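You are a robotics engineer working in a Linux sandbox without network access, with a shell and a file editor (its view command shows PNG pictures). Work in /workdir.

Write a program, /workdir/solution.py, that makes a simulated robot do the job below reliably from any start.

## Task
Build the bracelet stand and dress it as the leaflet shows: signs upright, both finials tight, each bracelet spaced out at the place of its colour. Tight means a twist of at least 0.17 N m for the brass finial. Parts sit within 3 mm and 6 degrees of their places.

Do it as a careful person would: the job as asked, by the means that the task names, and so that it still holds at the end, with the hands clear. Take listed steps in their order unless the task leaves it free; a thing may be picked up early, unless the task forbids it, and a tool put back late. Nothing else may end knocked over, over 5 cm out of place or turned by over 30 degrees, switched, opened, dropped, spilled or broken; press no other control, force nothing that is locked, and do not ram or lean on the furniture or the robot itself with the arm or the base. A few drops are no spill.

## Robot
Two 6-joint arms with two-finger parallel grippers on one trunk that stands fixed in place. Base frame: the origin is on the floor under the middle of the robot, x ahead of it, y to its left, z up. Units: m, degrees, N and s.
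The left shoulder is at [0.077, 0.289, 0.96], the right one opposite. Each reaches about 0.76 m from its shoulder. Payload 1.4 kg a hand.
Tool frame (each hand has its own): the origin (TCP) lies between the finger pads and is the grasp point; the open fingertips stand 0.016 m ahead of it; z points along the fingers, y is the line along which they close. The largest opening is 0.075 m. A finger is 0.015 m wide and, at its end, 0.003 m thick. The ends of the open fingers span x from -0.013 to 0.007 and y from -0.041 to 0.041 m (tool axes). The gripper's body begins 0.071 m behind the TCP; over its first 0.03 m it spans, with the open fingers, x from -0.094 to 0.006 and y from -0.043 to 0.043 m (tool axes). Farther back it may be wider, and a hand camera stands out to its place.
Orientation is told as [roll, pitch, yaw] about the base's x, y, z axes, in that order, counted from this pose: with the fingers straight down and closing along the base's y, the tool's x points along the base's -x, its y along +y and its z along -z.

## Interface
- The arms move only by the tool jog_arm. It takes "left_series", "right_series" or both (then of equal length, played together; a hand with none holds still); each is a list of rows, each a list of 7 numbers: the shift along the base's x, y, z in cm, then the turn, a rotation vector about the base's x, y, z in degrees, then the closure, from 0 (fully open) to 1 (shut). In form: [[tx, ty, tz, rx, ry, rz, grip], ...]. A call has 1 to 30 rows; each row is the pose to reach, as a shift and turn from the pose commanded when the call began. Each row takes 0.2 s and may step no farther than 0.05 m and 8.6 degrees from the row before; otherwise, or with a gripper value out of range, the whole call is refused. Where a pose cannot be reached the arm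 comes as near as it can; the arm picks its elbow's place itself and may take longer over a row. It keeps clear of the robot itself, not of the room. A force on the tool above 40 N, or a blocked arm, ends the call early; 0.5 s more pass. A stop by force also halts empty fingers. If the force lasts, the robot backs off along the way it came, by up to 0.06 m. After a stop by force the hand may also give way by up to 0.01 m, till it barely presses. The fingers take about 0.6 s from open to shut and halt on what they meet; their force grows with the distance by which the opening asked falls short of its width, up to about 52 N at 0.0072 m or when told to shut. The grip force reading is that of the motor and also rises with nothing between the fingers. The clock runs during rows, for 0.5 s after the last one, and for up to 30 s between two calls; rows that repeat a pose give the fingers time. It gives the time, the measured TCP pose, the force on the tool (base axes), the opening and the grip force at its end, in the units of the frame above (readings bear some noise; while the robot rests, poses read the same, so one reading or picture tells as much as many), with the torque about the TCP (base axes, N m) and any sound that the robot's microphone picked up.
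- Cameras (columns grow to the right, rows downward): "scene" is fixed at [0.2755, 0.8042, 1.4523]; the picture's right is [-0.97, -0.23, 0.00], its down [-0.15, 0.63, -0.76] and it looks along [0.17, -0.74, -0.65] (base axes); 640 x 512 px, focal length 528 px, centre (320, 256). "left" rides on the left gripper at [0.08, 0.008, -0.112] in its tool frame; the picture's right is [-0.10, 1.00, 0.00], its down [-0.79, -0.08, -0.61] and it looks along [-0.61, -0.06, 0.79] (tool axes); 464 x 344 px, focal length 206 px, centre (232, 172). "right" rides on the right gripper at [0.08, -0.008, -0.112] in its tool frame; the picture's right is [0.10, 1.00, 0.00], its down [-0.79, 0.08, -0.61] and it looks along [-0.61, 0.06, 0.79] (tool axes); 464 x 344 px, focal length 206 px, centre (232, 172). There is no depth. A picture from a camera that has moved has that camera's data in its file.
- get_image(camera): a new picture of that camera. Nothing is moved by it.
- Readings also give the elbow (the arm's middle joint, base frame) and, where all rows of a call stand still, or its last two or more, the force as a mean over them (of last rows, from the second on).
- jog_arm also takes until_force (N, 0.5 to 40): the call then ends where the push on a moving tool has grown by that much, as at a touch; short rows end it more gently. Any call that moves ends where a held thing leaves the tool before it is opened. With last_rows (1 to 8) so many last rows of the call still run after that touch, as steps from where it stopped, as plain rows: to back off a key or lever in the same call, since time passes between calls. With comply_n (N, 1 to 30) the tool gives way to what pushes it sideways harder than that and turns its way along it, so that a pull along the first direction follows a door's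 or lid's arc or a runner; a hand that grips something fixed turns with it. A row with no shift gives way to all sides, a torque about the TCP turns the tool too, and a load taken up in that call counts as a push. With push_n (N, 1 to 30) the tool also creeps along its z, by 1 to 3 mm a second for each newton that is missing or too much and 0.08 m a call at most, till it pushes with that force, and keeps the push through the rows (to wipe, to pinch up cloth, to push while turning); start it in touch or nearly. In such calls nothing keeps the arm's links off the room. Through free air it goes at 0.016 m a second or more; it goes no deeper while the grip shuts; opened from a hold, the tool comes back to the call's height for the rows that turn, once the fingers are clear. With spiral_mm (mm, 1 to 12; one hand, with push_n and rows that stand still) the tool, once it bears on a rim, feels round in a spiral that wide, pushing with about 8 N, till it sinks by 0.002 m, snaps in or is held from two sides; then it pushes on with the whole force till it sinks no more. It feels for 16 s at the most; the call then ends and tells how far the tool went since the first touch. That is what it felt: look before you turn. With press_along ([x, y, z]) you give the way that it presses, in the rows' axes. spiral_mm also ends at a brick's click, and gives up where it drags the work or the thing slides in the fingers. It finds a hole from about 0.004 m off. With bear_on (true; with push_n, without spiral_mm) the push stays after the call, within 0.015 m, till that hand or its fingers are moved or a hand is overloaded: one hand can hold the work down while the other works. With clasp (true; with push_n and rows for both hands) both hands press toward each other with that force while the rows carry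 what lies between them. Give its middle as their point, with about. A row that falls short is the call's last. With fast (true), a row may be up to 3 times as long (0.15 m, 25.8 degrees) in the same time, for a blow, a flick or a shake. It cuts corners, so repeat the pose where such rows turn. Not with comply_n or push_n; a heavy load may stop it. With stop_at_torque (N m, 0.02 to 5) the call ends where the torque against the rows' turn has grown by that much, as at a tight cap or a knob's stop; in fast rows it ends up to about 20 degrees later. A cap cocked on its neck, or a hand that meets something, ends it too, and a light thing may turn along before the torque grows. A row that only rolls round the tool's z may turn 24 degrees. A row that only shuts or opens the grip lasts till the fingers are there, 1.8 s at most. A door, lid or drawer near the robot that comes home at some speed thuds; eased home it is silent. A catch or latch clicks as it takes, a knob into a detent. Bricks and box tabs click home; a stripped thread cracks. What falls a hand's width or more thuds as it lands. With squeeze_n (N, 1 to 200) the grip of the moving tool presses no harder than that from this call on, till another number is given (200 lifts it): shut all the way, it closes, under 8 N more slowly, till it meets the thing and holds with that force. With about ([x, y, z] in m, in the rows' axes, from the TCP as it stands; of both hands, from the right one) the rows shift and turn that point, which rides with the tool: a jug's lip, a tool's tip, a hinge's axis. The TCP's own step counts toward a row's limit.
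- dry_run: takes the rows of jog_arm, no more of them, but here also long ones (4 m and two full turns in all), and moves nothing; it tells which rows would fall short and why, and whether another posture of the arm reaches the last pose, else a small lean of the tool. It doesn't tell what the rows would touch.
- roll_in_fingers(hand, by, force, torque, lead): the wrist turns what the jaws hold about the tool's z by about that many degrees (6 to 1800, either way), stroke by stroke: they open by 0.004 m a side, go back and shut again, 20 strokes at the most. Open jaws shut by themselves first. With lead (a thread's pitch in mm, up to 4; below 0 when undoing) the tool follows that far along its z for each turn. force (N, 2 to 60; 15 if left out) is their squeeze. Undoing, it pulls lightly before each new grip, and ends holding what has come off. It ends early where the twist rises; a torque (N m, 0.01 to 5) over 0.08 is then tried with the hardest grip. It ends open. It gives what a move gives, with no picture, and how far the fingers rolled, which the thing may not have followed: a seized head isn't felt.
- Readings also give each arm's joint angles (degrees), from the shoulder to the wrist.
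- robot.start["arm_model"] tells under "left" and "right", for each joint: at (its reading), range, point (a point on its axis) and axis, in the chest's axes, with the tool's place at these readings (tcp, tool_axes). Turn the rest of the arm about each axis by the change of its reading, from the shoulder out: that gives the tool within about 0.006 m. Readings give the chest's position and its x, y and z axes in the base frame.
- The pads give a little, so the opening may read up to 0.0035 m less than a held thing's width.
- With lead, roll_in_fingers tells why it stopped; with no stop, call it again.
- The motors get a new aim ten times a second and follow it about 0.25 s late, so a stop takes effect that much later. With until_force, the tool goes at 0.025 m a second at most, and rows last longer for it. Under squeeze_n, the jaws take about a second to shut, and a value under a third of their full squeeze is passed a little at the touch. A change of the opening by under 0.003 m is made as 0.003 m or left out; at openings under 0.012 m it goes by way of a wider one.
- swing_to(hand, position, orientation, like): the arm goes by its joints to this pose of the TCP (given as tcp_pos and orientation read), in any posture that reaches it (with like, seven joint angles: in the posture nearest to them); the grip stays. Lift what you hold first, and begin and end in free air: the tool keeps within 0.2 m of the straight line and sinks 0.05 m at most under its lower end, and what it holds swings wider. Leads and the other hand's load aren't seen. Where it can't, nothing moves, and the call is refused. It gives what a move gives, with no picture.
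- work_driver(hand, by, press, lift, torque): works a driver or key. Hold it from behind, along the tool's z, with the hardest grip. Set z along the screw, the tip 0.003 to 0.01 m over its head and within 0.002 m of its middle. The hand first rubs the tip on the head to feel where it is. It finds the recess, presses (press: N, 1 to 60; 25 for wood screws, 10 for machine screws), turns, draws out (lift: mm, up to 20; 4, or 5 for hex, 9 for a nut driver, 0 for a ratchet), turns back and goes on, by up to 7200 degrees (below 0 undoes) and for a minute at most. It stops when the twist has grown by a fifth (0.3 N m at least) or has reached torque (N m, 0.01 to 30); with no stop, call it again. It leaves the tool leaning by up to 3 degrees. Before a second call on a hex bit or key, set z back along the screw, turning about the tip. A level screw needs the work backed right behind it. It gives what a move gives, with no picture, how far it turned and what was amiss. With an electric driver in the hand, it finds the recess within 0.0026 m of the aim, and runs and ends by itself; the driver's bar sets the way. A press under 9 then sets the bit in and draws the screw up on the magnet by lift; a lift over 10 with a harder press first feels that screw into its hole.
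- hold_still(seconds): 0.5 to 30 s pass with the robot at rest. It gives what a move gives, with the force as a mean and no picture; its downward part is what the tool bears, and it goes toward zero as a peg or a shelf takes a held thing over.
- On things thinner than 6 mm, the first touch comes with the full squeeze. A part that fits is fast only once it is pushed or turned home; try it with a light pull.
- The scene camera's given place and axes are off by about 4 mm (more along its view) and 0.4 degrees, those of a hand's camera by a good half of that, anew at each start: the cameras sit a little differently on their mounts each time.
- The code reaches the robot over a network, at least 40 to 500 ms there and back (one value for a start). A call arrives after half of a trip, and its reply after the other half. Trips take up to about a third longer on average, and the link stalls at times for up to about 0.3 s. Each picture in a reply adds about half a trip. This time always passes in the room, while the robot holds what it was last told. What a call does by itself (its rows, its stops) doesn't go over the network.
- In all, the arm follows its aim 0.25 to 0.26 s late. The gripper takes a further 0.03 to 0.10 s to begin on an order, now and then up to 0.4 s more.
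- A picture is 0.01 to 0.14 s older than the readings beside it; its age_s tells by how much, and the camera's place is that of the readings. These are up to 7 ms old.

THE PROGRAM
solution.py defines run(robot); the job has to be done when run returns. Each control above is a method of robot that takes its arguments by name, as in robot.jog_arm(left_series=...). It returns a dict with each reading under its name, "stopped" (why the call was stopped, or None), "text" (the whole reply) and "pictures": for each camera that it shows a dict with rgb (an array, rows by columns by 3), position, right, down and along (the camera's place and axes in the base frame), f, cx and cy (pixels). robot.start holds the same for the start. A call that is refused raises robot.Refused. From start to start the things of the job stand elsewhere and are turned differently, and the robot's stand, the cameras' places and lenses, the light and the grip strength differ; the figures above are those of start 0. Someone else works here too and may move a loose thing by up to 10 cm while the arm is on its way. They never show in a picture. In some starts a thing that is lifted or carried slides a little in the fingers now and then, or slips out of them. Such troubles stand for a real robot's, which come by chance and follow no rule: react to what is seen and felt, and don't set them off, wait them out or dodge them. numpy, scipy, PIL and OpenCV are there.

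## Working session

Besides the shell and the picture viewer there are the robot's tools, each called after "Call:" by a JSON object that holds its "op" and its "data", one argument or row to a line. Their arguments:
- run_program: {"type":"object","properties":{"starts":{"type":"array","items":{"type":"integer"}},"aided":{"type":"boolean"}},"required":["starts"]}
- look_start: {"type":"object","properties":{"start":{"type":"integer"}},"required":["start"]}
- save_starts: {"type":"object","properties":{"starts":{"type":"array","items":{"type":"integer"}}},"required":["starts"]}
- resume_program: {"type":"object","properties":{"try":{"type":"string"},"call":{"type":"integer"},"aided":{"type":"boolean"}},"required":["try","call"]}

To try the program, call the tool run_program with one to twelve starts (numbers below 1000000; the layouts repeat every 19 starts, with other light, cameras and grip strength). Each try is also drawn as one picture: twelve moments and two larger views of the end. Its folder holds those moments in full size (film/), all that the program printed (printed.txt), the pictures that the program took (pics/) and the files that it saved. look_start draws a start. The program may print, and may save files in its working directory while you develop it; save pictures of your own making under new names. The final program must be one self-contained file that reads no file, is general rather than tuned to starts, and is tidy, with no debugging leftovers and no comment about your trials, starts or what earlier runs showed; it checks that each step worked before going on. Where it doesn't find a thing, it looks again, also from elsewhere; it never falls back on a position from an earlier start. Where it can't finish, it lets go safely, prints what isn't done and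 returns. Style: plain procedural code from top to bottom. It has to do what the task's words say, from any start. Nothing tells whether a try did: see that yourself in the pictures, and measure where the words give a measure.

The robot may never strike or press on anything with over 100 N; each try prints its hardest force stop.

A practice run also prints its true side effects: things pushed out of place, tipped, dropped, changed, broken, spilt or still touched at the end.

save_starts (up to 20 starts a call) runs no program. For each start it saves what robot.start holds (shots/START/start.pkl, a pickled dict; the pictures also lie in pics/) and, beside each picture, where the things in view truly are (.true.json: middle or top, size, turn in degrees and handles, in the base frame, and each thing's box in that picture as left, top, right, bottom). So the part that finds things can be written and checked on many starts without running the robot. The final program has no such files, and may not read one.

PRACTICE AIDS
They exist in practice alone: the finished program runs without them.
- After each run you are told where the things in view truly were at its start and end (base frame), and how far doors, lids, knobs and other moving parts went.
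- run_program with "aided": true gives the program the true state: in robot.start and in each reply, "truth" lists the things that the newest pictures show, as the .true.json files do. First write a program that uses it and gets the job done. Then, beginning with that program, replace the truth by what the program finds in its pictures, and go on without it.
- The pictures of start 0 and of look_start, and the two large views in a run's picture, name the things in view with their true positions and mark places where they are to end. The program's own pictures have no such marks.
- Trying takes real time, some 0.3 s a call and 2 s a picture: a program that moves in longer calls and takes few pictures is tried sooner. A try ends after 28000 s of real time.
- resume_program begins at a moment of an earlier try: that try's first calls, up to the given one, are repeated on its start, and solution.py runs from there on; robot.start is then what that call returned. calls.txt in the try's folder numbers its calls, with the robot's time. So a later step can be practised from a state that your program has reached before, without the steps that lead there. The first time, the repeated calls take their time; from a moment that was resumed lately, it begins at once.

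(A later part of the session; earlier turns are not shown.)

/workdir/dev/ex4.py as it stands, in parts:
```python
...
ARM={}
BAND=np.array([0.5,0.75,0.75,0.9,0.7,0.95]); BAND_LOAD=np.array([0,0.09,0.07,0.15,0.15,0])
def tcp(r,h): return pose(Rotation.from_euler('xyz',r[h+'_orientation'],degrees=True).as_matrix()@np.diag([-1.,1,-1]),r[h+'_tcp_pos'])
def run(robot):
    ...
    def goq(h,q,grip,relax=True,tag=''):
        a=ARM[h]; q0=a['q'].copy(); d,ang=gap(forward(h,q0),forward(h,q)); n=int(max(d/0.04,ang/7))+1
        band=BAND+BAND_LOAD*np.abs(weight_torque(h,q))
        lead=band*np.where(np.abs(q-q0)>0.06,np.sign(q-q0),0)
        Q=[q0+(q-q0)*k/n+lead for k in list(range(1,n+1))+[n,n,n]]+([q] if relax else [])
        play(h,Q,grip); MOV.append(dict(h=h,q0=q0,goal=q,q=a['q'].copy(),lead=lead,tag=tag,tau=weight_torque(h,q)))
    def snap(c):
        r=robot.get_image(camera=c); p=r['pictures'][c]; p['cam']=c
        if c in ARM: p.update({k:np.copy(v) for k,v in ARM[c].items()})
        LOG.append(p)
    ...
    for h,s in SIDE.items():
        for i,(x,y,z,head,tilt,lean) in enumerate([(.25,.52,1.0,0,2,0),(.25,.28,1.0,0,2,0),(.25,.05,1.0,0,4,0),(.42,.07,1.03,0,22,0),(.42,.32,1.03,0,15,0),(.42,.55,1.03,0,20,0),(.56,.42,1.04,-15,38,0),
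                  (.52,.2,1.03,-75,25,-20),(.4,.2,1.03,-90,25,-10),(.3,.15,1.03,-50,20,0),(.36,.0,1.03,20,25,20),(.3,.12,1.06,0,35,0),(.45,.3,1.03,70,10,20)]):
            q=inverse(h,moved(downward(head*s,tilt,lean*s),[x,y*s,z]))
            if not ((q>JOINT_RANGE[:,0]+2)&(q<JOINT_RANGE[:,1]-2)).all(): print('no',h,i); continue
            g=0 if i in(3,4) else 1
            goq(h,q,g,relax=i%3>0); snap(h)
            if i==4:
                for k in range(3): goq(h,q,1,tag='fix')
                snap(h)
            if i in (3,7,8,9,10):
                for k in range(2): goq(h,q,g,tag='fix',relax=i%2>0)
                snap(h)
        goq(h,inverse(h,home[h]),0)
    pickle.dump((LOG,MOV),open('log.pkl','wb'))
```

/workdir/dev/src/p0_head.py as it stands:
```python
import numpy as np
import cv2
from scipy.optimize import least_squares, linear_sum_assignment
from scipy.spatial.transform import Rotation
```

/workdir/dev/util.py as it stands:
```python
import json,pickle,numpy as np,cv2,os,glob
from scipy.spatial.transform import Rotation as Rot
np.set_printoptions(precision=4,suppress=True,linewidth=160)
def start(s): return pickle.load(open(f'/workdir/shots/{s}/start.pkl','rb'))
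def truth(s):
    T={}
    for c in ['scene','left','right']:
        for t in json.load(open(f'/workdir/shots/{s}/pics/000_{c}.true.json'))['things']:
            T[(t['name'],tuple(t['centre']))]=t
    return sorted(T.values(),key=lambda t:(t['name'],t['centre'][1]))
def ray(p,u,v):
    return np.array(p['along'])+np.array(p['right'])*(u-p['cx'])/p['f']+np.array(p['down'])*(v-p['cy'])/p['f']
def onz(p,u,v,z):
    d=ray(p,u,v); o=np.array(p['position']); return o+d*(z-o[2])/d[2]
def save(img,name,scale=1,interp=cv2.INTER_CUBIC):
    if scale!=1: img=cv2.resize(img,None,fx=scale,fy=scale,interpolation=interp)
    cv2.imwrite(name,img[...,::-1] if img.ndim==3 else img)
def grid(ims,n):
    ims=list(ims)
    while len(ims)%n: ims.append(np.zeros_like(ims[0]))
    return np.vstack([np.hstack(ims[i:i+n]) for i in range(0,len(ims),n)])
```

```bash
cd /workdir; python - <<'E'
import pickle,numpy as np
np.set_printoptions(precision=2,suppress=True,linewidth=200,floatmode='fixed',sign=' ')
R=pickle.load(open('runs/011_start0/log.pkl','rb'))
for i,(c,q) in enumerate(R):
    if i%2==0 or 10<i<27 or i>62: print('%5.2f'%c[1],q,'lead',c-q)
E
```

```text
 0.00 [-0.25  1.34 -0.68  0.84  0.40  0.83] lead [ 0.25 -1.34  0.68 -0.84 -0.40 -0.83]
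 0.60 [-0.17  1.32  0.20  0.79  0.51  0.91] lead [ 0.47 -0.72  0.40 -0.19 -0.09 -0.31]
 0.80 [-0.10  1.37  0.17  0.86  0.52  0.97] lead [ 0.50 -0.57  0.63 -0.06  0.04 -0.17]
 1.00 [-0.06  1.29  0.66  0.76  0.50  0.92] lead [ 0.56 -0.29  0.34  0.24  0.20  0.08]
 1.20 [ 0.15  1.34  0.65  0.81  0.48  0.84] lead [ 0.45 -0.14  0.55  0.39  0.36  0.36]
 1.40 [ 0.29  1.33  1.18  0.80  0.60  0.97] lead [ 0.41  0.07  0.22  0.60  0.38  0.43]
 1.50 [ 0.32  1.40  1.10  0.90  0.61  1.00] lead [ 0.43  0.10  0.40  0.60  0.44  0.50]
 1.60 [ 0.36  1.38  1.15  0.87  0.59  0.94] lead [ 0.44  0.22  0.45  0.73  0.53  0.66]
 1.70 [ 0.55  1.37  1.21  0.93  0.73  1.12] lead [ 0.30  0.33  0.49  0.77  0.46  0.58]
 1.80 [ 0.56  1.37  1.23  0.91  0.73  1.14] lead [ 0.34  0.43  0.57  0.89  0.53  0.66]
 1.90 [ 0.50  1.41  1.27  1.03  0.72  1.08] lead [ 0.45  0.49  0.63  0.87  0.61  0.82]
 2.00 [ 0.51  1.39  1.32  1.00  0.72  1.09] lead [ 0.49  0.61  0.68  1.00  0.68  0.91]
 2.10 [ 0.59  1.39  1.49  1.43  0.74  1.27] lead [ 0.46  0.71  0.61  0.67  0.73  0.83]
 2.20 [ 0.60  1.42  1.74  1.45  0.74  1.28] lead [ 0.50  0.78  0.46  0.75  0.80  0.92]
 2.30 [ 0.62  1.40  1.79  1.42  0.76  1.39] lead [ 0.53  0.90  0.51  0.88  0.85  0.91]
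 2.40 [ 0.83  1.52  1.82  1.78  1.18  1.61] lead [ 0.37  0.88  0.58  0.62  0.50  0.79]
 2.50 [ 0.85  1.50  1.87  1.75  1.18  1.62] lead [ 0.40  1.00  0.63  0.75  0.57  0.88]
 2.60 [ 0.87  1.54  1.88  1.82  1.20  1.75] lead [ 0.43  1.06  0.72  0.78  0.62  0.85]
 2.70 [ 0.89  1.56  2.21  1.86  1.19  1.76] lead [ 0.46  1.14  0.49  0.84  0.70  0.94]
 2.80 [ 1.11  1.75  2.21  2.09  1.53  2.09] lead [ 0.29  1.05  0.59  0.71  0.43  0.71]
 2.90 [ 1.11  1.74  2.25  2.17  1.54  2.18] lead [ 0.34  1.16  0.65  0.73  0.49  0.72]
 3.00 [ 1.08  1.77  2.32  2.16  1.53  2.15] lead [ 0.42  1.23  0.68  0.84  0.57  0.85]
 1.90 [ 1.01  1.74  2.27  2.14  1.44  2.18] lead [-0.06  0.16 -0.37 -0.24 -0.11 -0.28]
 1.70 [ 0.90  1.70  2.29  2.05  1.33  2.08] lead [-0.05 -0.00 -0.59 -0.35 -0.14 -0.38]
 1.50 [ 0.86  1.76  2.16  2.12  1.34  2.14] lead [-0.11 -0.26 -0.66 -0.62 -0.29 -0.64]
 1.30 [ 0.79  1.72  2.12  2.00  1.33  2.06] lead [-0.14 -0.42 -0.82 -0.70 -0.42 -0.76]
 1.10 [ 0.75  1.66  2.08  1.60  1.33  1.92] lead [-0.20 -0.56 -0.98 -0.50 -0.56 -0.82]
 0.90 [ 0.71  1.69  1.63  1.61  1.22  1.78] lead [-0.26 -0.79 -0.73 -0.71 -0.59 -0.88]
 0.70 [ 0.71  1.62  1.46  1.34  1.21  1.68] lead [-0.36 -0.92 -0.76 -0.64 -0.72 -0.98]
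 0.50 [ 0.66  1.60  1.38  1.24  1.15  1.34] lead [-0.41 -1.10 -0.88 -0.74 -0.80 -0.84]
 0.30 [ 0.61  1.59  1.32  1.00  0.73  1.19] lead [-0.46 -1.29 -1.02 -0.70 -0.52 -0.89]
 0.10 [ 0.56  1.59  0.72  1.00  0.72  1.04] lead [-0.51 -1.49 -0.62 -0.90 -0.65 -0.94]
-0.10 [ 0.24  1.13  0.69  0.59  0.36  0.72] lead [-0.29 -1.23 -0.79 -0.69 -0.43 -0.82]
-0.30 [ 0.21  1.09  0.55  0.57  0.36  0.69] lead [-0.36 -1.39 -0.85 -0.87 -0.57 -0.99]
-0.50 [ 0.16  0.92  0.39  0.20  0.04  0.15] lead [-0.41 -1.42 -0.89 -0.70 -0.39 -0.65]
-0.70 [ 0.14  0.78  0.35  0.07  0.03  0.14] lead [-0.49 -1.48 -1.05 -0.77 -0.52 -0.84]
-0.90 [ 0.08  0.64  0.13  0.03 -0.00 -0.02] lead [-0.53 -1.54 -1.03 -0.93 -0.63 -0.88]
-1.10 [-0.20  0.52 -0.38 -0.04 -0.25 -0.20] lead [-0.35 -1.62 -0.72 -1.06 -0.52 -0.90]
-1.30 [-0.23  0.24 -0.55 -0.29 -0.26 -0.23] lead [-0.42 -1.54 -0.75 -1.01 -0.65 -1.07]
 0.00 [ 0.01  0.24 -0.36 -0.47 -0.19 -0.66] lead [-0.01 -0.24  0.36  0.47  0.19  0.66]
 0.30 [ 0.09  0.27 -0.33 -0.34 -0.11 -0.39] lead [ 0.06  0.03  0.63  0.64  0.32  0.69]
 0.60 [ 0.05  0.26  0.10 -0.25 -0.14 -0.15] lead [ 0.25  0.34  0.50  0.85  0.56  0.75]
 0.90 [ 0.08  0.27  0.19 -0.06 -0.13 -0.11] lead [ 0.37  0.63  0.71  0.96  0.76  1.01]
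 1.20 [ 0.09  0.37  0.53  0.29  0.27  0.28] lead [ 0.51  0.83  0.67  0.91  0.57  0.92]
 1.50 [ 0.12  0.30  1.02  0.29  0.30  0.41] lead [ 0.63  1.20  0.48  1.21  0.75  1.09]
 1.80 [ 0.35  0.72  1.18  0.81  0.62  1.02] lead [ 0.55  1.08  0.62  0.99  0.64  0.78]
 2.10 [ 0.50  1.01  1.49  1.11  0.94  1.17] lead [ 0.55  1.09  0.61  0.99  0.53  0.93]
 2.40 [ 0.86  1.09  1.93  1.21  1.19  1.53] lead [ 0.34  1.31  0.47  1.19  0.49  0.87]
 2.70 [ 0.89  1.74  1.94  1.87  1.34  2.06] lead [ 0.46  0.96  0.76  0.83  0.55  0.64]
 3.00 [ 0.99  1.74  2.25  2.07  1.66  2.26] lead [ 0.51  1.26  0.75  0.93  0.44  0.74]
 3.30 [ 1.16  2.11  2.48  2.58  1.75  2.54] lead [ 0.49  1.19  0.82  0.72  0.56  0.76]
 3.60 [ 1.17  2.43  2.96  2.79  1.92  2.65] lead [ 0.63  1.17  0.64  0.81  0.60  0.95]
 3.90 [ 1.41  2.53  3.24  3.03  2.13  2.99] lead [ 0.54  1.37  0.66  0.87  0.60  0.91]
 4.20 [ 1.44  3.01  3.23  3.57  2.20  3.23] lead [ 0.66  1.19  0.97  0.63  0.74  0.97]
 4.50 [ 1.51  3.16  3.86  3.61  2.27  3.50] lead [ 0.74  1.34  0.64  0.89  0.88  1.00]
 4.80 [ 1.86  3.38  4.51  3.70  2.84  3.96] lead [ 0.54  1.42  0.29  1.10  0.52  0.84]
 3.00 [ 1.67  3.42  3.59  3.66  2.70  3.86] lead [-0.17 -0.42 -0.59 -0.66 -0.60 -0.86]
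 2.40 [ 1.53  3.34  3.62  3.18  2.41  3.62] lead [-0.33 -0.94 -1.22 -0.78 -0.73 -1.22]
 1.80 [ 1.46  3.32  2.82  2.75  1.91  2.85] lead [-0.56 -1.52 -1.02 -0.95 -0.65 -1.05]
 1.20 [ 1.13  3.04  2.11  2.10  1.47  2.01] lead [-0.53 -1.84 -0.91 -0.90 -0.63 -0.81]
 0.60 [ 0.89  2.24  1.48  1.70  0.93  1.37] lead [-0.59 -1.64 -0.88 -1.10 -0.51 -0.77]
 0.00 [ 0.60  1.65  1.03  0.93  0.78  0.88] lead [-0.60 -1.65 -1.03 -0.93 -0.78 -0.88]
-0.60 [ 0.06  1.04  0.30  0.66 -0.09  0.06] lead [-0.36 -1.64 -0.90 -1.26 -0.33 -0.66]
-1.20 [-0.28  0.31  0.00 -0.11 -0.27 -0.27] lead [-0.32 -1.51 -1.20 -1.09 -0.57 -0.93]
-1.80 [-0.47 -0.10 -1.05 -0.54 -0.64 -1.12] lead [-0.43 -1.70 -0.75 -1.26 -0.62 -0.68]
-2.40 [-0.74 -0.89 -1.35 -1.13 -1.05 -1.65] lead [-0.46 -1.51 -1.05 -1.27 -0.63 -0.75]
```

```bash
cd /workdir
python - <<'E'
s=open('dev/ex4.py').read()
s=s.replace("BAND=np.array([0.5,0.75,0.75,0.9,0.7,0.95])","BAND=np.array([0.45,0.7,0.4,0.85,0.6,0.85])")
s=s.replace("n=int(max(d/0.04,ang/7))+1","n=int(max(d/0.025,ang/4.5))+3")
s=s.replace("Q=[q0+(q-q0)*k/n+lead for k in list(range(1,n+1))+[n,n,n]]+([q] if relax else [])","t=np.arange(1,n+1)/n; Q=[q0+(q-q0)*k+lead for k in list(6*t**2-8*t**3+3*t**4)+[1,1]]+([q] if relax else [])")
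s=s.replace("if i in (3,7,8,9,10):","if i in (3,9):").replace("for k in range(3): goq(h,q,1,tag='fix')","for k in range(1): goq(h,q,1,tag='fix')")
s=s.replace("                for k in range(2): goq(h,q,g,tag='fix',relax=i%2>0)\n                snap(h)\n","                for k in range(2): goq(h,q,g,tag='fix',relax=i%2>0)\n")
open('dev/ex4.py','w').write(s)
E
cat dev/src/p0_head.py dev/src/p1_arm.py dev/ex4.py > solution.py
```

```text
(no output)
```

Call:
{"op": "run_program", "data": {
  "starts": [3,4,5,6,7,8,9,10,11,12,13,14],
  "aided": true
}}

```text
start 3: the program ran to its end; ended at 149 s after 71 calls; force stops 0; side effects: none; picture: runs/012_start3/film.png
truly, at the start (base frame, m): weighted stand base middle [0.553, 0.125, 0.754], turned 0.0 degrees; short oak post middle [0.605, 0.35, 0.809], turned -90.0 degrees; square brass collar middle [0.724, 0.613, 0.744], turned 103.0 degrees; velvet bar middle [0.424, 0.28, 0.763], turned 0.0 degrees; tall oak post middle [0.605, 0.41, 0.852], turned -90.0 degrees; square brass collar middle [0.652, 0.275, 0.744], turned 32.0 degrees; velvet bar middle [0.492, -0.127, 0.763], turned -91.0 degrees; sign plate middle [0.61, -0.095, 0.773], turned -90.0 degrees; sign plate middle [0.65, -0.095, 0.773], turned -90.0 degrees; sign plate middle [0.57, -0.095, 0.773], turned -90.0 degrees; wide laced bracelet middle [0.385, -0.174, 0.778], turned -90.0 degrees; wide laced bracelet middle [0.362, 0.362, 0.778], turned -92.0 degrees; wide laced bracelet middle [0.537, 0.439, 0.772], turned 26.0 degrees; wide laced bracelet middle [0.355, 0.064, 0.75], turned 12.0 degrees; wide laced bracelet middle [0.363, 0.409, 0.778], turned -92.0 degrees; wide laced bracelet middle [0.438, 0.598, 0.75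], turned 164.0 degrees
truly, at the end (base frame, m): weighted stand base middle [0.553, 0.125, 0.754], turned 0.0 degrees; short oak post middle [0.605, 0.35, 0.809], turned -90.0 degrees; square brass collar middle [0.724, 0.613, 0.744], turned 103.0 degrees; velvet bar middle [0.424, 0.28, 0.763], turned 0.0 degrees; tall oak post middle [0.605, 0.41, 0.852], turned -90.0 degrees; square brass collar middle [0.652, 0.275, 0.744], turned 32.0 degrees; velvet bar middle [0.492, -0.127, 0.763], turned -91.0 degrees; sign plate middle [0.61, -0.095, 0.773], turned -90.0 degrees; sign plate middle [0.65, -0.095, 0.773], turned -90.0 degrees; sign plate middle [0.57, -0.095, 0.773], turned -90.0 degrees; wide laced bracelet middle [0.385, -0.174, 0.778], turned -90.0 degrees; wide laced bracelet middle [0.362, 0.362, 0.778], turned -92.0 degrees; wide laced bracelet middle [0.537, 0.439, 0.772], turned 26.0 degrees; wide laced bracelet middle [0.355, 0.064, 0.75], turned 12.0 degrees; wide laced bracelet middle [0.363, 0.409, 0.778], turned -92.0 degrees; wide laced bracelet middle [0.438, 0.598, 0.75], turned 164.0 degrees

start 4: the program ran to its end; ended at 134 s after 71 calls; force stops 0; side effects: none; picture: runs/012_start4/film.png
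truly, at the start (base frame, m): weighted stand base middle [0.47, 0.049, 0.754], turned -180.0 degrees; short oak post middle [0.505, 0.25, 0.809], turned -90.0 degrees; square brass collar middle [0.689, 0.288, 0.744], turned 63.0 degrees; velvet bar middle [0.42, 0.368, 0.763], turned -107.0 degrees; tall oak post middle [0.505, 0.31, 0.852], turned -90.0 degrees; square brass collar middle [0.602, 0.448, 0.744], turned 89.0 degrees; velvet bar middle [0.361, -0.432, 0.763], turned -165.0 degrees; sign plate middle [0.51, -0.195, 0.773], turned -90.0 degrees; sign plate middle [0.55, -0.195, 0.773], turned -90.0 degrees; sign plate middle [0.47, -0.195, 0.773], turned -90.0 degrees; wide laced bracelet middle [0.364, -0.248, 0.75], turned 36.0 degrees; wide laced bracelet middle [0.291, 0.091, 0.75], turned -140.0 degrees; wide laced bracelet middle [0.262, 0.41, 0.778], turned -95.0 degrees; wide laced bracelet middle [0.253, -0.088, 0.75], turned -84.0 degrees; wide laced bracelet middle [0.258, 0.362, 0.778], turned -95.0 degrees; wide laced bracelet middle [0.266, 0.458, 0.778], turned -95.0 degrees
truly, at the end (base frame, m): weighted stand base middle [0.47, 0.049, 0.754], turned -180.0 degrees; short oak post middle [0.505, 0.25, 0.809], turned -90.0 degrees; square brass collar middle [0.689, 0.288, 0.744], turned 63.0 degrees; velvet bar middle [0.42, 0.368, 0.763], turned -107.0 degrees; tall oak post middle [0.505, 0.31, 0.852], turned -90.0 degrees; square brass collar middle [0.602, 0.448, 0.744], turned 89.0 degrees; velvet bar middle [0.361, -0.432, 0.763], turned -165.0 degrees; sign plate middle [0.51, -0.195, 0.773], turned -90.0 degrees; sign plate middle [0.55, -0.195, 0.773], turned -90.0 degrees; sign plate middle [0.47, -0.195, 0.773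], turned -90.0 degrees; wide laced bracelet middle [0.364, -0.248, 0.75], turned 36.0 degrees; wide laced bracelet middle [0.291, 0.091, 0.75], turned -140.0 degrees; wide laced bracelet middle [0.262, 0.41, 0.778], turned -95.0 degrees; wide laced bracelet middle [0.253, -0.088, 0.75], turned -84.0 degrees; wide laced bracelet middle [0.258, 0.362, 0.778], turned -95.0 degrees; wide laced bracelet middle [0.266, 0.458, 0.778], turned -95.0 degrees

start 5: the program ran to its end; ended at 144 s after 71 calls; force stops 0; side effects: none; picture: runs/012_start5/film.png
truly, at the start (base frame, m): weighted stand base middle [0.41, 0.049, 0.754], turned 122.0 degrees; short oak post middle [0.505, 0.25, 0.809], turned -90.0 degrees; square brass collar middle [0.649, 0.455, 0.744], turned -122.0 degrees; velvet bar middle [0.367, 0.341, 0.763], turned -87.0 degrees; tall oak post middle [0.505, 0.31, 0.852], turned -90.0 degrees; square brass collar middle [0.435, 0.439, 0.744], turned -6.0 degrees; velvet bar middle [0.399, -0.253, 0.763], turned -88.0 degrees; sign plate middle [0.51, -0.195, 0.773], turned -90.0 degrees; sign plate middle [0.55, -0.195, 0.773], turned -90.0 degrees; sign plate middle [0.47, -0.195, 0.773], turned -90.0 degrees; wide laced bracelet middle [0.291, -0.278, 0.778], turned -90.0 degrees; wide laced bracelet middle [0.258, 0.242, 0.778], turned -88.0 degrees; wide laced bracelet middle [0.254, 0.338, 0.778], turned -88.0 degrees; wide laced bracelet middle [0.291, -0.182, 0.778], turned -90.0 degrees; wide laced bracelet middle [0.256, 0.29, 0.778], turned -88.0 degrees; wide laced bracelet middle [0.307, 0.541, 0.75], turned -140.0 degrees
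truly, at the end (base frame, m): weighted stand base middle [0.41, 0.049, 0.754], turned 122.0 degrees; short oak post middle [0.505, 0.25, 0.809], turned -90.0 degrees; square brass collar middle [0.649, 0.455, 0.744], turned -122.0 degrees; velvet bar middle [0.367, 0.341, 0.763], turned -87.0 degrees; tall oak post middle [0.505, 0.31, 0.852], turned -90.0 degrees; square brass collar middle [0.435, 0.439, 0.744], turned -6.0 degrees; velvet bar middle [0.399, -0.253, 0.763], turned -88.0 degrees; sign plate middle [0.51, -0.195, 0.773], turned -90.0 degrees; sign plate middle [0.55, -0.195, 0.773], turned -90.0 degrees; sign plate middle [0.47, -0.195, 0.773], turned -90.0 degrees; wide laced bracelet middle [0.291, -0.278, 0.778], turned -90.0 degrees; wide laced bracelet middle [0.258, 0.242, 0.778], turned -88.0 degrees; wide laced bracelet middle [0.254, 0.338, 0.778], turned -88.0 degrees; wide laced bracelet middle [0.291, -0.182, 0.778], turned -90.0 degrees; wide laced bracelet middle [0.256, 0.29, 0.778], turned -88.0 degrees; wide laced bracelet middle [0.307, 0.541, 0.75], turned -140.0 degrees

start 6: the program ran to its end; ended at 137 s after 71 calls; force stops 0; side effects: none; picture: runs/012_start6/film.png
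truly, at the start (base frame, m): weighted stand base middle [0.547, 0.094, 0.754], turned 177.0 degrees; short oak post middle [0.555, 0.3, 0.809], turned -90.0 degrees; square brass collar middle [0.493, 0.637, 0.744], turned -112.0 degrees; velvet bar middle [0.471, 0.376, 0.763], turned 94.0 degrees; tall oak post middle [0.555, 0.36, 0.852], turned -90.0 degrees; square brass collar middle [0.651, 0.461, 0.744], turned 35.0 degrees; velvet bar middle [0.445, -0.198, 0.763], turned -93.0 degrees; sign plate middle [0.56, -0.145, 0.773], turned -90.0 degrees; sign plate middle [0.6, -0.145, 0.773], turned -90.0 degrees; sign plate middle [0.52, -0.145, 0.773], turned -90.0 degrees; wide laced bracelet middle [0.358, -0.207, 0.778], turned -85.0 degrees; wide laced bracelet middle [0.341, 0.193, 0.778], turned -92.0 degrees; wide laced bracelet middle [0.345, 0.289, 0.778], turned -92.0 degrees; wide laced bracelet middle [0.329, 0.04, 0.75], turned -153.0 degrees; wide laced bracelet middle [0.343, 0.241, 0.778], turned -92.0 degrees; wide laced bracelet middle [0.36, 0.464, 0.75], turned -140.0 degrees
truly, at the end (base frame, m): weighted stand base middle [0.547, 0.094, 0.754], turned 177.0 degrees; short oak post middle [0.555, 0.3, 0.809], turned -90.0 degrees; square brass collar middle [0.493, 0.637, 0.744], turned -112.0 degrees; velvet bar middle [0.471, 0.376, 0.763], turned 94.0 degrees; tall oak post middle [0.555, 0.36, 0.852], turned -90.0 degrees; square brass collar middle [0.651, 0.461, 0.744], turned 35.0 degrees; velvet bar middle [0.445, -0.198, 0.763], turned -93.0 degrees; wide laced bracelet middle [0.358, -0.207, 0.778], turned -85.0 degrees; wide laced bracelet middle [0.341, 0.193, 0.778], turned -92.0 degrees; wide laced bracelet middle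 [0.345, 0.289, 0.778], turned -92.0 degrees; wide laced bracelet middle [0.343, 0.241, 0.778], turned -92.0 degrees; wide laced bracelet middle [0.36, 0.464, 0.75], turned -140.0 degrees; wide laced bracelet middle [0.353, -0.159, 0.778], turned -85.0 degrees; wide laced bracelet middle [0.26, -0.27, 0.75], turned -164.0 degrees; brass finial middle [0.578, -0.302, 0.751], turned -18.0 degrees; bangle tray middle [0.344, 0.265, 0.748], turned -92.0 degrees

start 7: the program ran to its end; ended at 141 s after 71 calls; force stops 0; side effects: none; picture: runs/012_start7/film.png
truly, at the start (base frame, m): weighted stand base middle [0.466, -0.029, 0.754], turned -92.0 degrees; short oak post middle [0.505, 0.2, 0.809], turned -90.0 degrees; square brass collar middle [0.447, 0.148, 0.744], turned -124.0 degrees; velvet bar middle [0.6, 0.371, 0.763], turned -103.0 degrees; tall oak post middle [0.505, 0.26, 0.852], turned -90.0 degrees; square brass collar middle [0.354, 0.451, 0.744], turned 31.0 degrees; velvet bar middle [0.488, -0.464, 0.763], turned -91.0 degrees; sign plate middle [0.51, -0.245, 0.773], turned -90.0 degrees; sign plate middle [0.55, -0.245, 0.773], turned -90.0 degrees; sign plate middle [0.47, -0.245, 0.773], turned -90.0 degrees; wide laced bracelet middle [0.255, -0.328, 0.778], turned -89.0 degrees; wide laced bracelet middle [0.264, 0.056, 0.75], turned -77.0 degrees; wide laced bracelet middle [0.35, 0.253, 0.778], turned -100.0 degrees; wide laced bracelet middle [0.291, -0.128, 0.75], turned -93.0 degrees; wide laced bracelet middle [0.342, 0.206, 0.778], turned -100.0 degrees; wide laced bracelet middle [0.359, 0.3, 0.778], turned -100.0 degrees
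truly, at the end (base frame, m): weighted stand base middle [0.466, -0.029, 0.754], turned -92.0 degrees; short oak post middle [0.505, 0.2, 0.809], turned -90.0 degrees; square brass collar middle [0.447, 0.148, 0.744], turned -124.0 degrees; velvet bar middle [0.6, 0.371, 0.763], turned -103.0 degrees; tall oak post middle [0.505, 0.26, 0.852], turned -90.0 degrees; square brass collar middle [0.354, 0.451, 0.744], turned 31.0 degrees; velvet bar middle [0.488, -0.464, 0.763], turned -91.0 degrees; sign plate middle [0.51, -0.245, 0.773], turned -90.0 degrees; sign plate middle [0.55, -0.245, 0.773], turned -90.0 degrees; sign plate middle [0.47, -0.245, 0.773], turned -90.0 degrees; wide laced bracelet middle [0.255, -0.328, 0.778], turned -89.0 degrees; wide laced bracelet middle [0.264, 0.056, 0.75], turned -77.0 degrees; wide laced bracelet middle [0.35, 0.253, 0.778], turned -100.0 degrees; wide laced bracelet middle [0.291, -0.128, 0.75], turned -93.0 degrees; wide laced bracelet middle [0.342, 0.206, 0.778], turned -100.0 degrees; wide laced bracelet middle [0.359, 0.3, 0.778], turned -100.0 degrees

start 8: the program ran to its end; ended at 149 s after 71 calls; force stops 0; side effects: none; picture: runs/012_start8/film.png
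truly, at the start (base frame, m): weighted stand base middle [0.493, 0.034, 0.754], turned 89.0 degrees; short oak post middle [0.555, 0.25, 0.809], turned -90.0 degrees; square brass collar middle [0.521, 0.557, 0.744], turned 116.0 degrees; velvet bar middle [0.456, 0.333, 0.763], turned 90.0 degrees; tall oak post middle [0.555, 0.31, 0.852], turned -90.0 degrees; square brass collar middle [0.655, 0.244, 0.744], turned 64.0 degrees; velvet bar middle [0.458, -0.223, 0.763], turned -94.0 degrees; sign plate middle [0.56, -0.195, 0.773], turned -90.0 degrees; sign plate middle [0.6, -0.195, 0.773], turned -90.0 degrees; sign plate middle [0.52, -0.195, 0.773], turned -90.0 degrees; wide laced bracelet middle [0.31, -0.247, 0.778], turned -84.0 degrees; wide laced bracelet middle [0.357, 0.21, 0.75], turned 46.0 degrees; wide laced bracelet middle [0.335, 0.374, 0.778], turned -90.0 degrees; wide laced bracelet middle [0.314, 0.018, 0.75], turned 37.0 degrees; wide laced bracelet middle [0.245, 0.267, 0.75], turned 171.0 degrees; wide laced bracelet middle [0.263, 0.455, 0.75], turned 171.0 degrees
truly, at the end (base frame, m): weighted stand base middle [0.493, 0.034, 0.754], turned 89.0 degrees; short oak post middle [0.555, 0.25, 0.809], turned -90.0 degrees; square brass collar middle [0.521, 0.557, 0.744], turned 116.0 degrees; velvet bar middle [0.456, 0.333, 0.763], turned 90.0 degrees; tall oak post middle [0.555, 0.31, 0.852], turned -90.0 degrees; square brass collar middle [0.655, 0.244, 0.744], turned 64.0 degrees; velvet bar middle [0.458, -0.223, 0.763], turned -94.0 degrees; sign plate middle [0.56, -0.195, 0.773], turned -90.0 degrees; sign plate middle [0.6, -0.195, 0.773], turned -90.0 degrees; sign plate middle [0.52, -0.195, 0.773], turned -90.0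 degrees; wide laced bracelet middle [0.357, 0.21, 0.75], turned 46.0 degrees; wide laced bracelet middle [0.335, 0.374, 0.778], turned -90.0 degrees; wide laced bracelet middle [0.245, 0.267, 0.75], turned 171.0 degrees; wide laced bracelet middle [0.263, 0.455, 0.75], turned 171.0 degrees; wide laced bracelet middle [0.315, -0.295, 0.778], turned -84.0 degrees; brass finial middle [0.712, -0.303, 0.751], turned -93.0 degrees

start 9: the program ran to its end; ended at 134 s after 71 calls; force stops 0; side effects: none; picture: runs/012_start9/film.png
truly, at the start (base frame, m): weighted stand base middle [0.321, 0.006, 0.754], turned -24.0 degrees; short oak post middle [0.455, 0.2, 0.809], turned -90.0 degrees; square brass collar middle [0.538, 0.313, 0.744], turned -162.0 degrees; velvet bar middle [0.371, 0.417, 0.763], turned -109.0 degrees; tall oak post middle [0.455, 0.26, 0.852], turned -90.0 degrees; square brass collar middle [0.345, 0.211, 0.744], turned 115.0 degrees; velvet bar middle [0.54, -0.187, 0.763], turned 91.0 degrees; sign plate middle [0.46, -0.245, 0.773], turned -90.0 degrees; sign plate middle [0.5, -0.245, 0.773], turned -90.0 degrees; sign plate middle [0.42, -0.245, 0.773], turned -90.0 degrees; wide laced bracelet middle [0.295, -0.277, 0.778], turned -89.0 degrees; wide laced bracelet middle [0.207, 0.22, 0.778], turned -94.0 degrees; wide laced bracelet middle [0.214, 0.316, 0.778], turned -94.0 degrees; wide laced bracelet middle [0.203, -0.281, 0.772], turned -21.0 degrees; wide laced bracelet middle [0.211, 0.268, 0.778], turned -94.0 degrees; wide laced bracelet middle [0.239, 0.474, 0.75], turned 7.0 degrees
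truly, at the end (base frame, m): weighted stand base middle [0.321, 0.006, 0.754], turned -24.0 degrees; short oak post middle [0.455, 0.2, 0.809], turned -90.0 degrees; square brass collar middle [0.538, 0.313, 0.744], turned -162.0 degrees; velvet bar middle [0.371, 0.417, 0.763], turned -109.0 degrees; tall oak post middle [0.455, 0.26, 0.852], turned -90.0 degrees; square brass collar middle [0.345, 0.211, 0.744], turned 115.0 degrees; velvet bar middle [0.54, -0.187, 0.763], turned 91.0 degrees; sign plate middle [0.46, -0.245, 0.773], turned -90.0 degrees; sign plate middle [0.5, -0.245, 0.773], turned -90.0 degrees; wide laced bracelet middle [0.295, -0.277, 0.778], turned -89.0 degrees; wide laced bracelet middle [0.207, 0.22, 0.778], turned -94.0 degrees; wide laced bracelet middle [0.214, 0.316, 0.778], turned -94.0 degrees; wide laced bracelet middle [0.203, -0.281, 0.772], turned -21.0 degrees; wide laced bracelet middle [0.211, 0.268, 0.778], turned -94.0 degrees; wide laced bracelet middle [0.239, 0.474, 0.75], turned 7.0 degrees; wide laced bracelet middle [0.294, -0.229, 0.778], turned -89.0 degrees

start 10: the program ran to its end; ended at 152 s after 71 calls; force stops 0; side effects: none; picture: runs/012_start10/film.png
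truly, at the start (base frame, m): weighted stand base middle [0.475, -0.05, 0.754], turned -90.0 degrees; short oak post middle [0.555, 0.15, 0.809], turned -90.0 degrees; square brass collar middle [0.472, 0.117, 0.744], turned -2.0 degrees; velvet bar middle [0.649, 0.014, 0.763], turned 81.0 degrees; tall oak post middle [0.555, 0.21, 0.852], turned -90.0 degrees; square brass collar middle [0.443, 0.45, 0.744], turned -141.0 degrees; velvet bar middle [0.455, -0.321, 0.763], turned -97.0 degrees; sign plate middle [0.56, -0.295, 0.773], turned -90.0 degrees; sign plate middle [0.6, -0.295, 0.773], turned -90.0 degrees; sign plate middle [0.52, -0.295, 0.773], turned -90.0 degrees; wide laced bracelet middle [0.347, -0.405, 0.778], turned -84.0 degrees; wide laced bracelet middle [0.305, 0.091, 0.75], turned 88.0 degrees; wide laced bracelet middle [0.429, 0.305, 0.75], turned -20.0 degrees; wide laced bracelet middle [0.305, -0.187, 0.75], turned -149.0 degrees; wide laced bracelet middle [0.474, 0.201, 0.772], turned -149.0 degrees; wide laced bracelet middle [0.311, 0.331, 0.778], turned -90.0 degrees
truly, at the end (base frame, m): weighted stand base middle [0.475, -0.05, 0.754], turned -90.0 degrees; square brass collar middle [0.472, 0.117, 0.744], turned -2.0 degrees; tall oak post middle [0.555, 0.21, 0.852], turned -90.0 degrees; square brass collar middle [0.443, 0.45, 0.744], turned -141.0 degrees; velvet bar middle [0.455, -0.321, 0.763], turned -97.0 degrees; sign plate middle [0.56, -0.295, 0.773], turned -90.0 degrees; sign plate middle [0.6, -0.295, 0.773], turned -90.0 degrees; sign plate middle [0.52, -0.295, 0.773], turned -90.0 degrees; wide laced bracelet middle [0.347, -0.405, 0.778], turned -84.0 degrees; wide laced bracelet middle [0.305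, 0.091, 0.75], turned 88.0 degrees; wide laced bracelet middle [0.429, 0.305, 0.75], turned -20.0 degrees; wide laced bracelet middle [0.305, -0.187, 0.75], turned -149.0 degrees; wide laced bracelet middle [0.474, 0.201, 0.772], turned -149.0 degrees; wide laced bracelet middle [0.311, 0.331, 0.778], turned -90.0 degrees; wide laced bracelet middle [0.282, -0.482, 0.75], turned 0.0 degrees; brass finial middle [0.537, -0.419, 0.751], turned -159.0 degrees

start 11: the program ran to its end; ended at 164 s after 71 calls; force stops 0; side effects: none; picture: runs/012_start11/film.png
truly, at the start (base frame, m): weighted stand base middle [0.418, 0.103, 0.754], turned 86.0 degrees; short oak post middle [0.555, 0.3, 0.809], turned -90.0 degrees; square brass collar middle [0.464, 0.305, 0.744], turned -80.0 degrees; velvet bar middle [0.574, 0.528, 0.763], turned 79.0 degrees; tall oak post middle [0.555, 0.36, 0.852], turned -90.0 degrees; square brass collar middle [0.691, 0.242, 0.744], turned -92.0 degrees; velvet bar middle [0.457, -0.215, 0.763], turned -91.0 degrees; sign plate middle [0.56, -0.145, 0.773], turned -90.0 degrees; sign plate middle [0.6, -0.145, 0.773], turned -90.0 degrees; sign plate middle [0.52, -0.145, 0.773], turned -90.0 degrees; wide laced bracelet middle [0.261, -0.267, 0.75], turned -180.0 degrees; wide laced bracelet middle [0.347, 0.264, 0.778], turned -75.0 degrees; wide laced bracelet middle [0.273, 0.53, 0.772], turned 178.0 degrees; wide laced bracelet middle [0.347, -0.064, 0.75], turned -157.0 degrees; wide laced bracelet middle [0.335, 0.311, 0.778], turned -75.0 degrees; wide laced bracelet middle [0.417, 0.6, 0.75], turned -12.0 degrees
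truly, at the end (base frame, m): weighted stand base middle [0.418, 0.103, 0.754], turned 86.0 degrees; short oak post middle [0.555, 0.3, 0.809], turned -90.0 degrees; square brass collar middle [0.464, 0.305, 0.744], turned -80.0 degrees; velvet bar middle [0.574, 0.528, 0.763], turned 79.0 degrees; tall oak post middle [0.555, 0.36, 0.852], turned -90.0 degrees; square brass collar middle [0.691, 0.242, 0.744], turned -92.0 degrees; velvet bar middle [0.457, -0.215, 0.763], turned -91.0 degrees; sign plate middle [0.56, -0.145, 0.773], turned -90.0 degrees; sign plate middle [0.6, -0.145, 0.773], turned -90.0 degrees; sign plate middle [0.52, -0.145, 0.773], turned -90.0 degrees; wide laced bracelet middle [0.261, -0.267, 0.75], turned -180.0 degrees; wide laced bracelet middle [0.347, 0.264, 0.778], turned -75.0 degrees; wide laced bracelet middle [0.273, 0.53, 0.772], turned 178.0 degrees; wide laced bracelet middle [0.347, -0.064, 0.75], turned -157.0 degrees; wide laced bracelet middle [0.335, 0.311, 0.778], turned -75.0 degrees; wide laced bracelet middle [0.417, 0.6, 0.75], turned -12.0 degrees

start 12: the program ran to its end; ended at 150 s after 71 calls; force stops 0; side effects: none; picture: runs/012_start12/film.png
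truly, at the start (base frame, m): weighted stand base middle [0.446, 0.121, 0.754], turned -178.0 degrees; short oak post middle [0.605, 0.3, 0.809], turned -90.0 degrees; square brass collar middle [0.756, 0.316, 0.744], turned 127.0 degrees; velvet bar middle [0.553, 0.404, 0.763], turned -92.0 degrees; tall oak post middle [0.605, 0.36, 0.852], turned -90.0 degrees; square brass collar middle [0.63, 0.508, 0.744], turned -39.0 degrees; velvet bar middle [0.483, -0.177, 0.763], turned -93.0 degrees; sign plate middle [0.61, -0.145, 0.773], turned -90.0 degrees; sign plate middle [0.65, -0.145, 0.773], turned -90.0 degrees; sign plate middle [0.57, -0.145, 0.773], turned -90.0 degrees; wide laced bracelet middle [0.387, -0.228, 0.778], turned -96.0 degrees; wide laced bracelet middle [0.357, 0.321, 0.772], turned 176.0 degrees; wide laced bracelet middle [0.44, 0.426, 0.778], turned -84.0 degrees; wide laced bracelet middle [0.325, -0.049, 0.75], turned -89.0 degrees; wide laced bracelet middle [0.445, 0.378, 0.778], turned -84.0 degrees; wide laced bracelet middle [0.383, 0.568, 0.75], turned -82.0 degrees
truly, at the end (base frame, m): weighted stand base middle [0.446, 0.121, 0.754], turned -178.0 degrees; short oak post middle [0.605, 0.3, 0.809], turned -90.0 degrees; square brass collar middle [0.756, 0.316, 0.744], turned 127.0 degrees; velvet bar middle [0.553, 0.404, 0.763], turned -92.0 degrees; tall oak post middle [0.605, 0.36, 0.852], turned -90.0 degrees; square brass collar middle [0.63, 0.508, 0.744], turned -39.0 degrees; velvet bar middle [0.483, -0.177, 0.763], turned -93.0 degrees; sign plate middle [0.61, -0.145, 0.773], turned -90.0 degrees; sign plate middle [0.65, -0.145, 0.773], turned -90.0 degrees; sign plate middle [0.57, -0.145, 0.773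], turned -90.0 degrees; wide laced bracelet middle [0.387, -0.228, 0.778], turned -96.0 degrees; wide laced bracelet middle [0.357, 0.321, 0.772], turned 176.0 degrees; wide laced bracelet middle [0.44, 0.426, 0.778], turned -84.0 degrees; wide laced bracelet middle [0.325, -0.049, 0.75], turned -89.0 degrees; wide laced bracelet middle [0.445, 0.378, 0.778], turned -84.0 degrees; wide laced bracelet middle [0.383, 0.568, 0.75], turned -82.0 degrees

start 13: the program ran to its end; ended at 131 s after 71 calls; force stops 0; side effects: none; picture: runs/012_start13/film.png
truly, at the start (base frame, m): weighted stand base middle [0.398, 0.117, 0.754], turned 104.0 degrees; short oak post middle [0.555, 0.3, 0.809], turned -90.0 degrees; square brass collar middle [0.725, 0.489, 0.744], turned -170.0 degrees; velvet bar middle [0.643, 0.275, 0.763], turned -97.0 degrees; tall oak post middle [0.555, 0.36, 0.852], turned -90.0 degrees; square brass collar middle [0.482, 0.308, 0.744], turned 173.0 degrees; velvet bar middle [0.444, -0.348, 0.763], turned -73.0 degrees; sign plate middle [0.56, -0.145, 0.773], turned -90.0 degrees; sign plate middle [0.6, -0.145, 0.773], turned -90.0 degrees; sign plate middle [0.52, -0.145, 0.773], turned -90.0 degrees; wide laced bracelet middle [0.326, -0.207, 0.778], turned -92.0 degrees; wide laced bracelet middle [0.41, 0.319, 0.75], turned -15.0 degrees; wide laced bracelet middle [0.458, 0.42, 0.75], turned 91.0 degrees; wide laced bracelet middle [0.441, -0.107, 0.75], turned 97.0 degrees; wide laced bracelet middle [0.263, 0.407, 0.75], turned -179.0 degrees; wide laced bracelet middle [0.31, 0.581, 0.75], turned 10.0 degrees
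truly, at the end (base frame, m): weighted stand base middle [0.398, 0.117, 0.754], turned 104.0 degrees; short oak post middle [0.555, 0.3, 0.809], turned -90.0 degrees; square brass collar middle [0.725, 0.489, 0.744], turned -170.0 degrees; velvet bar middle [0.643, 0.275, 0.763], turned -97.0 degrees; tall oak post middle [0.555, 0.36, 0.852], turned -90.0 degrees; square brass collar middle [0.482, 0.308, 0.744], turned 173.0 degrees; velvet bar middle [0.444, -0.348, 0.763], turned -73.0 degrees; sign plate middle [0.56, -0.145, 0.773], turned -90.0 degrees; sign plate middle [0.6, -0.145, 0.773], turned -90.0 degrees; sign plate middle [0.52, -0.145, 0.773], turned -90.0 degrees; wide laced bracelet middle [0.326, -0.207, 0.778], turned -92.0 degrees; wide laced bracelet middle [0.41, 0.319, 0.75], turned -15.0 degrees; wide laced bracelet middle [0.458, 0.42, 0.75], turned 91.0 degrees; wide laced bracelet middle [0.441, -0.107, 0.75], turned 97.0 degrees; wide laced bracelet middle [0.263, 0.407, 0.75], turned -179.0 degrees; wide laced bracelet middle [0.31, 0.581, 0.75], turned 10.0 degrees

start 14: the program ran to its end; ended at 134 s after 71 calls; force stops 0; side effects: none; picture: runs/012_start14/film.png
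truly, at the start (base frame, m): weighted stand base middle [0.462, -0.028, 0.754], turned -93.0 degrees; short oak post middle [0.505, 0.2, 0.809], turned -90.0 degrees; square brass collar middle [0.527, 0.123, 0.744], turned 81.0 degrees; velvet bar middle [0.414, 0.377, 0.763], turned -92.0 degrees; tall oak post middle [0.505, 0.26, 0.852], turned -90.0 degrees; square brass collar middle [0.617, 0.362, 0.744], turned 33.0 degrees; velvet bar middle [0.382, -0.334, 0.763], turned -91.0 degrees; sign plate middle [0.51, -0.245, 0.773], turned -90.0 degrees; sign plate middle [0.55, -0.245, 0.773], turned -90.0 degrees; sign plate middle [0.47, -0.245, 0.773], turned -90.0 degrees; wide laced bracelet middle [0.285, -0.324, 0.778], turned -90.0 degrees; wide laced bracelet middle [0.259, 0.051, 0.75], turned 97.0 degrees; wide laced bracelet middle [0.298, 0.337, 0.778], turned -88.0 degrees; wide laced bracelet middle [0.251, -0.077, 0.75], turned 101.0 degrees; wide laced bracelet middle [0.417, 0.146, 0.75], turned 131.0 degrees; wide laced bracelet middle [0.297, 0.385, 0.778], turned -88.0 degrees
truly, at the end (base frame, m): weighted stand base middle [0.462, -0.028, 0.754], turned -93.0 degrees; short oak post middle [0.505, 0.2, 0.809], turned -90.0 degrees; square brass collar middle [0.527, 0.123, 0.744], turned 81.0 degrees; velvet bar middle [0.414, 0.377, 0.763], turned -92.0 degrees; tall oak post middle [0.505, 0.26, 0.852], turned -90.0 degrees; square brass collar middle [0.617, 0.362, 0.744], turned 33.0 degrees; velvet bar middle [0.382, -0.334, 0.763], turned -91.0 degrees; sign plate middle [0.51, -0.245, 0.773], turned -90.0 degrees; sign plate middle [0.55, -0.245, 0.773], turned -90.0 degrees; sign plate middle [0.47, -0.245, 0.773],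 turned -90.0 degrees; wide laced bracelet middle [0.285, -0.324, 0.778], turned -90.0 degrees; wide laced bracelet middle [0.298, 0.337, 0.778], turned -88.0 degrees; wide laced bracelet middle [0.417, 0.146, 0.75], turned 131.0 degrees; wide laced bracelet middle [0.297, 0.385, 0.778], turned -88.0 degrees; wide laced bracelet middle [0.285, -0.372, 0.778], turned -90.0 degrees; brass finial middle [0.508, -0.381, 0.751], turned 136.0 degrees
```

```bash
cd /workdir/dev && cat >> util.py <<'E'
def survey(s):
    return pickle.load(open(glob.glob(f'/workdir/runs/01[02]_start{s}/log.pkl')[0],'rb'))
E
cat > /tmp/v.py <<'E'
import sys; sys.path.insert(0,'/workdir/dev')
from util import *
ims=[]
for s in range(15):
    L,M=survey(s); h=['left','right'][s%2]
    P=[p for p in L if p['cam']==h]; ims.append(P[2]['rgb'][::-1,::-1])
save(grid(ims[:12],4),'/tmp/a.png',1)
E
python /tmp/v.py
```

```text
(no output)
```

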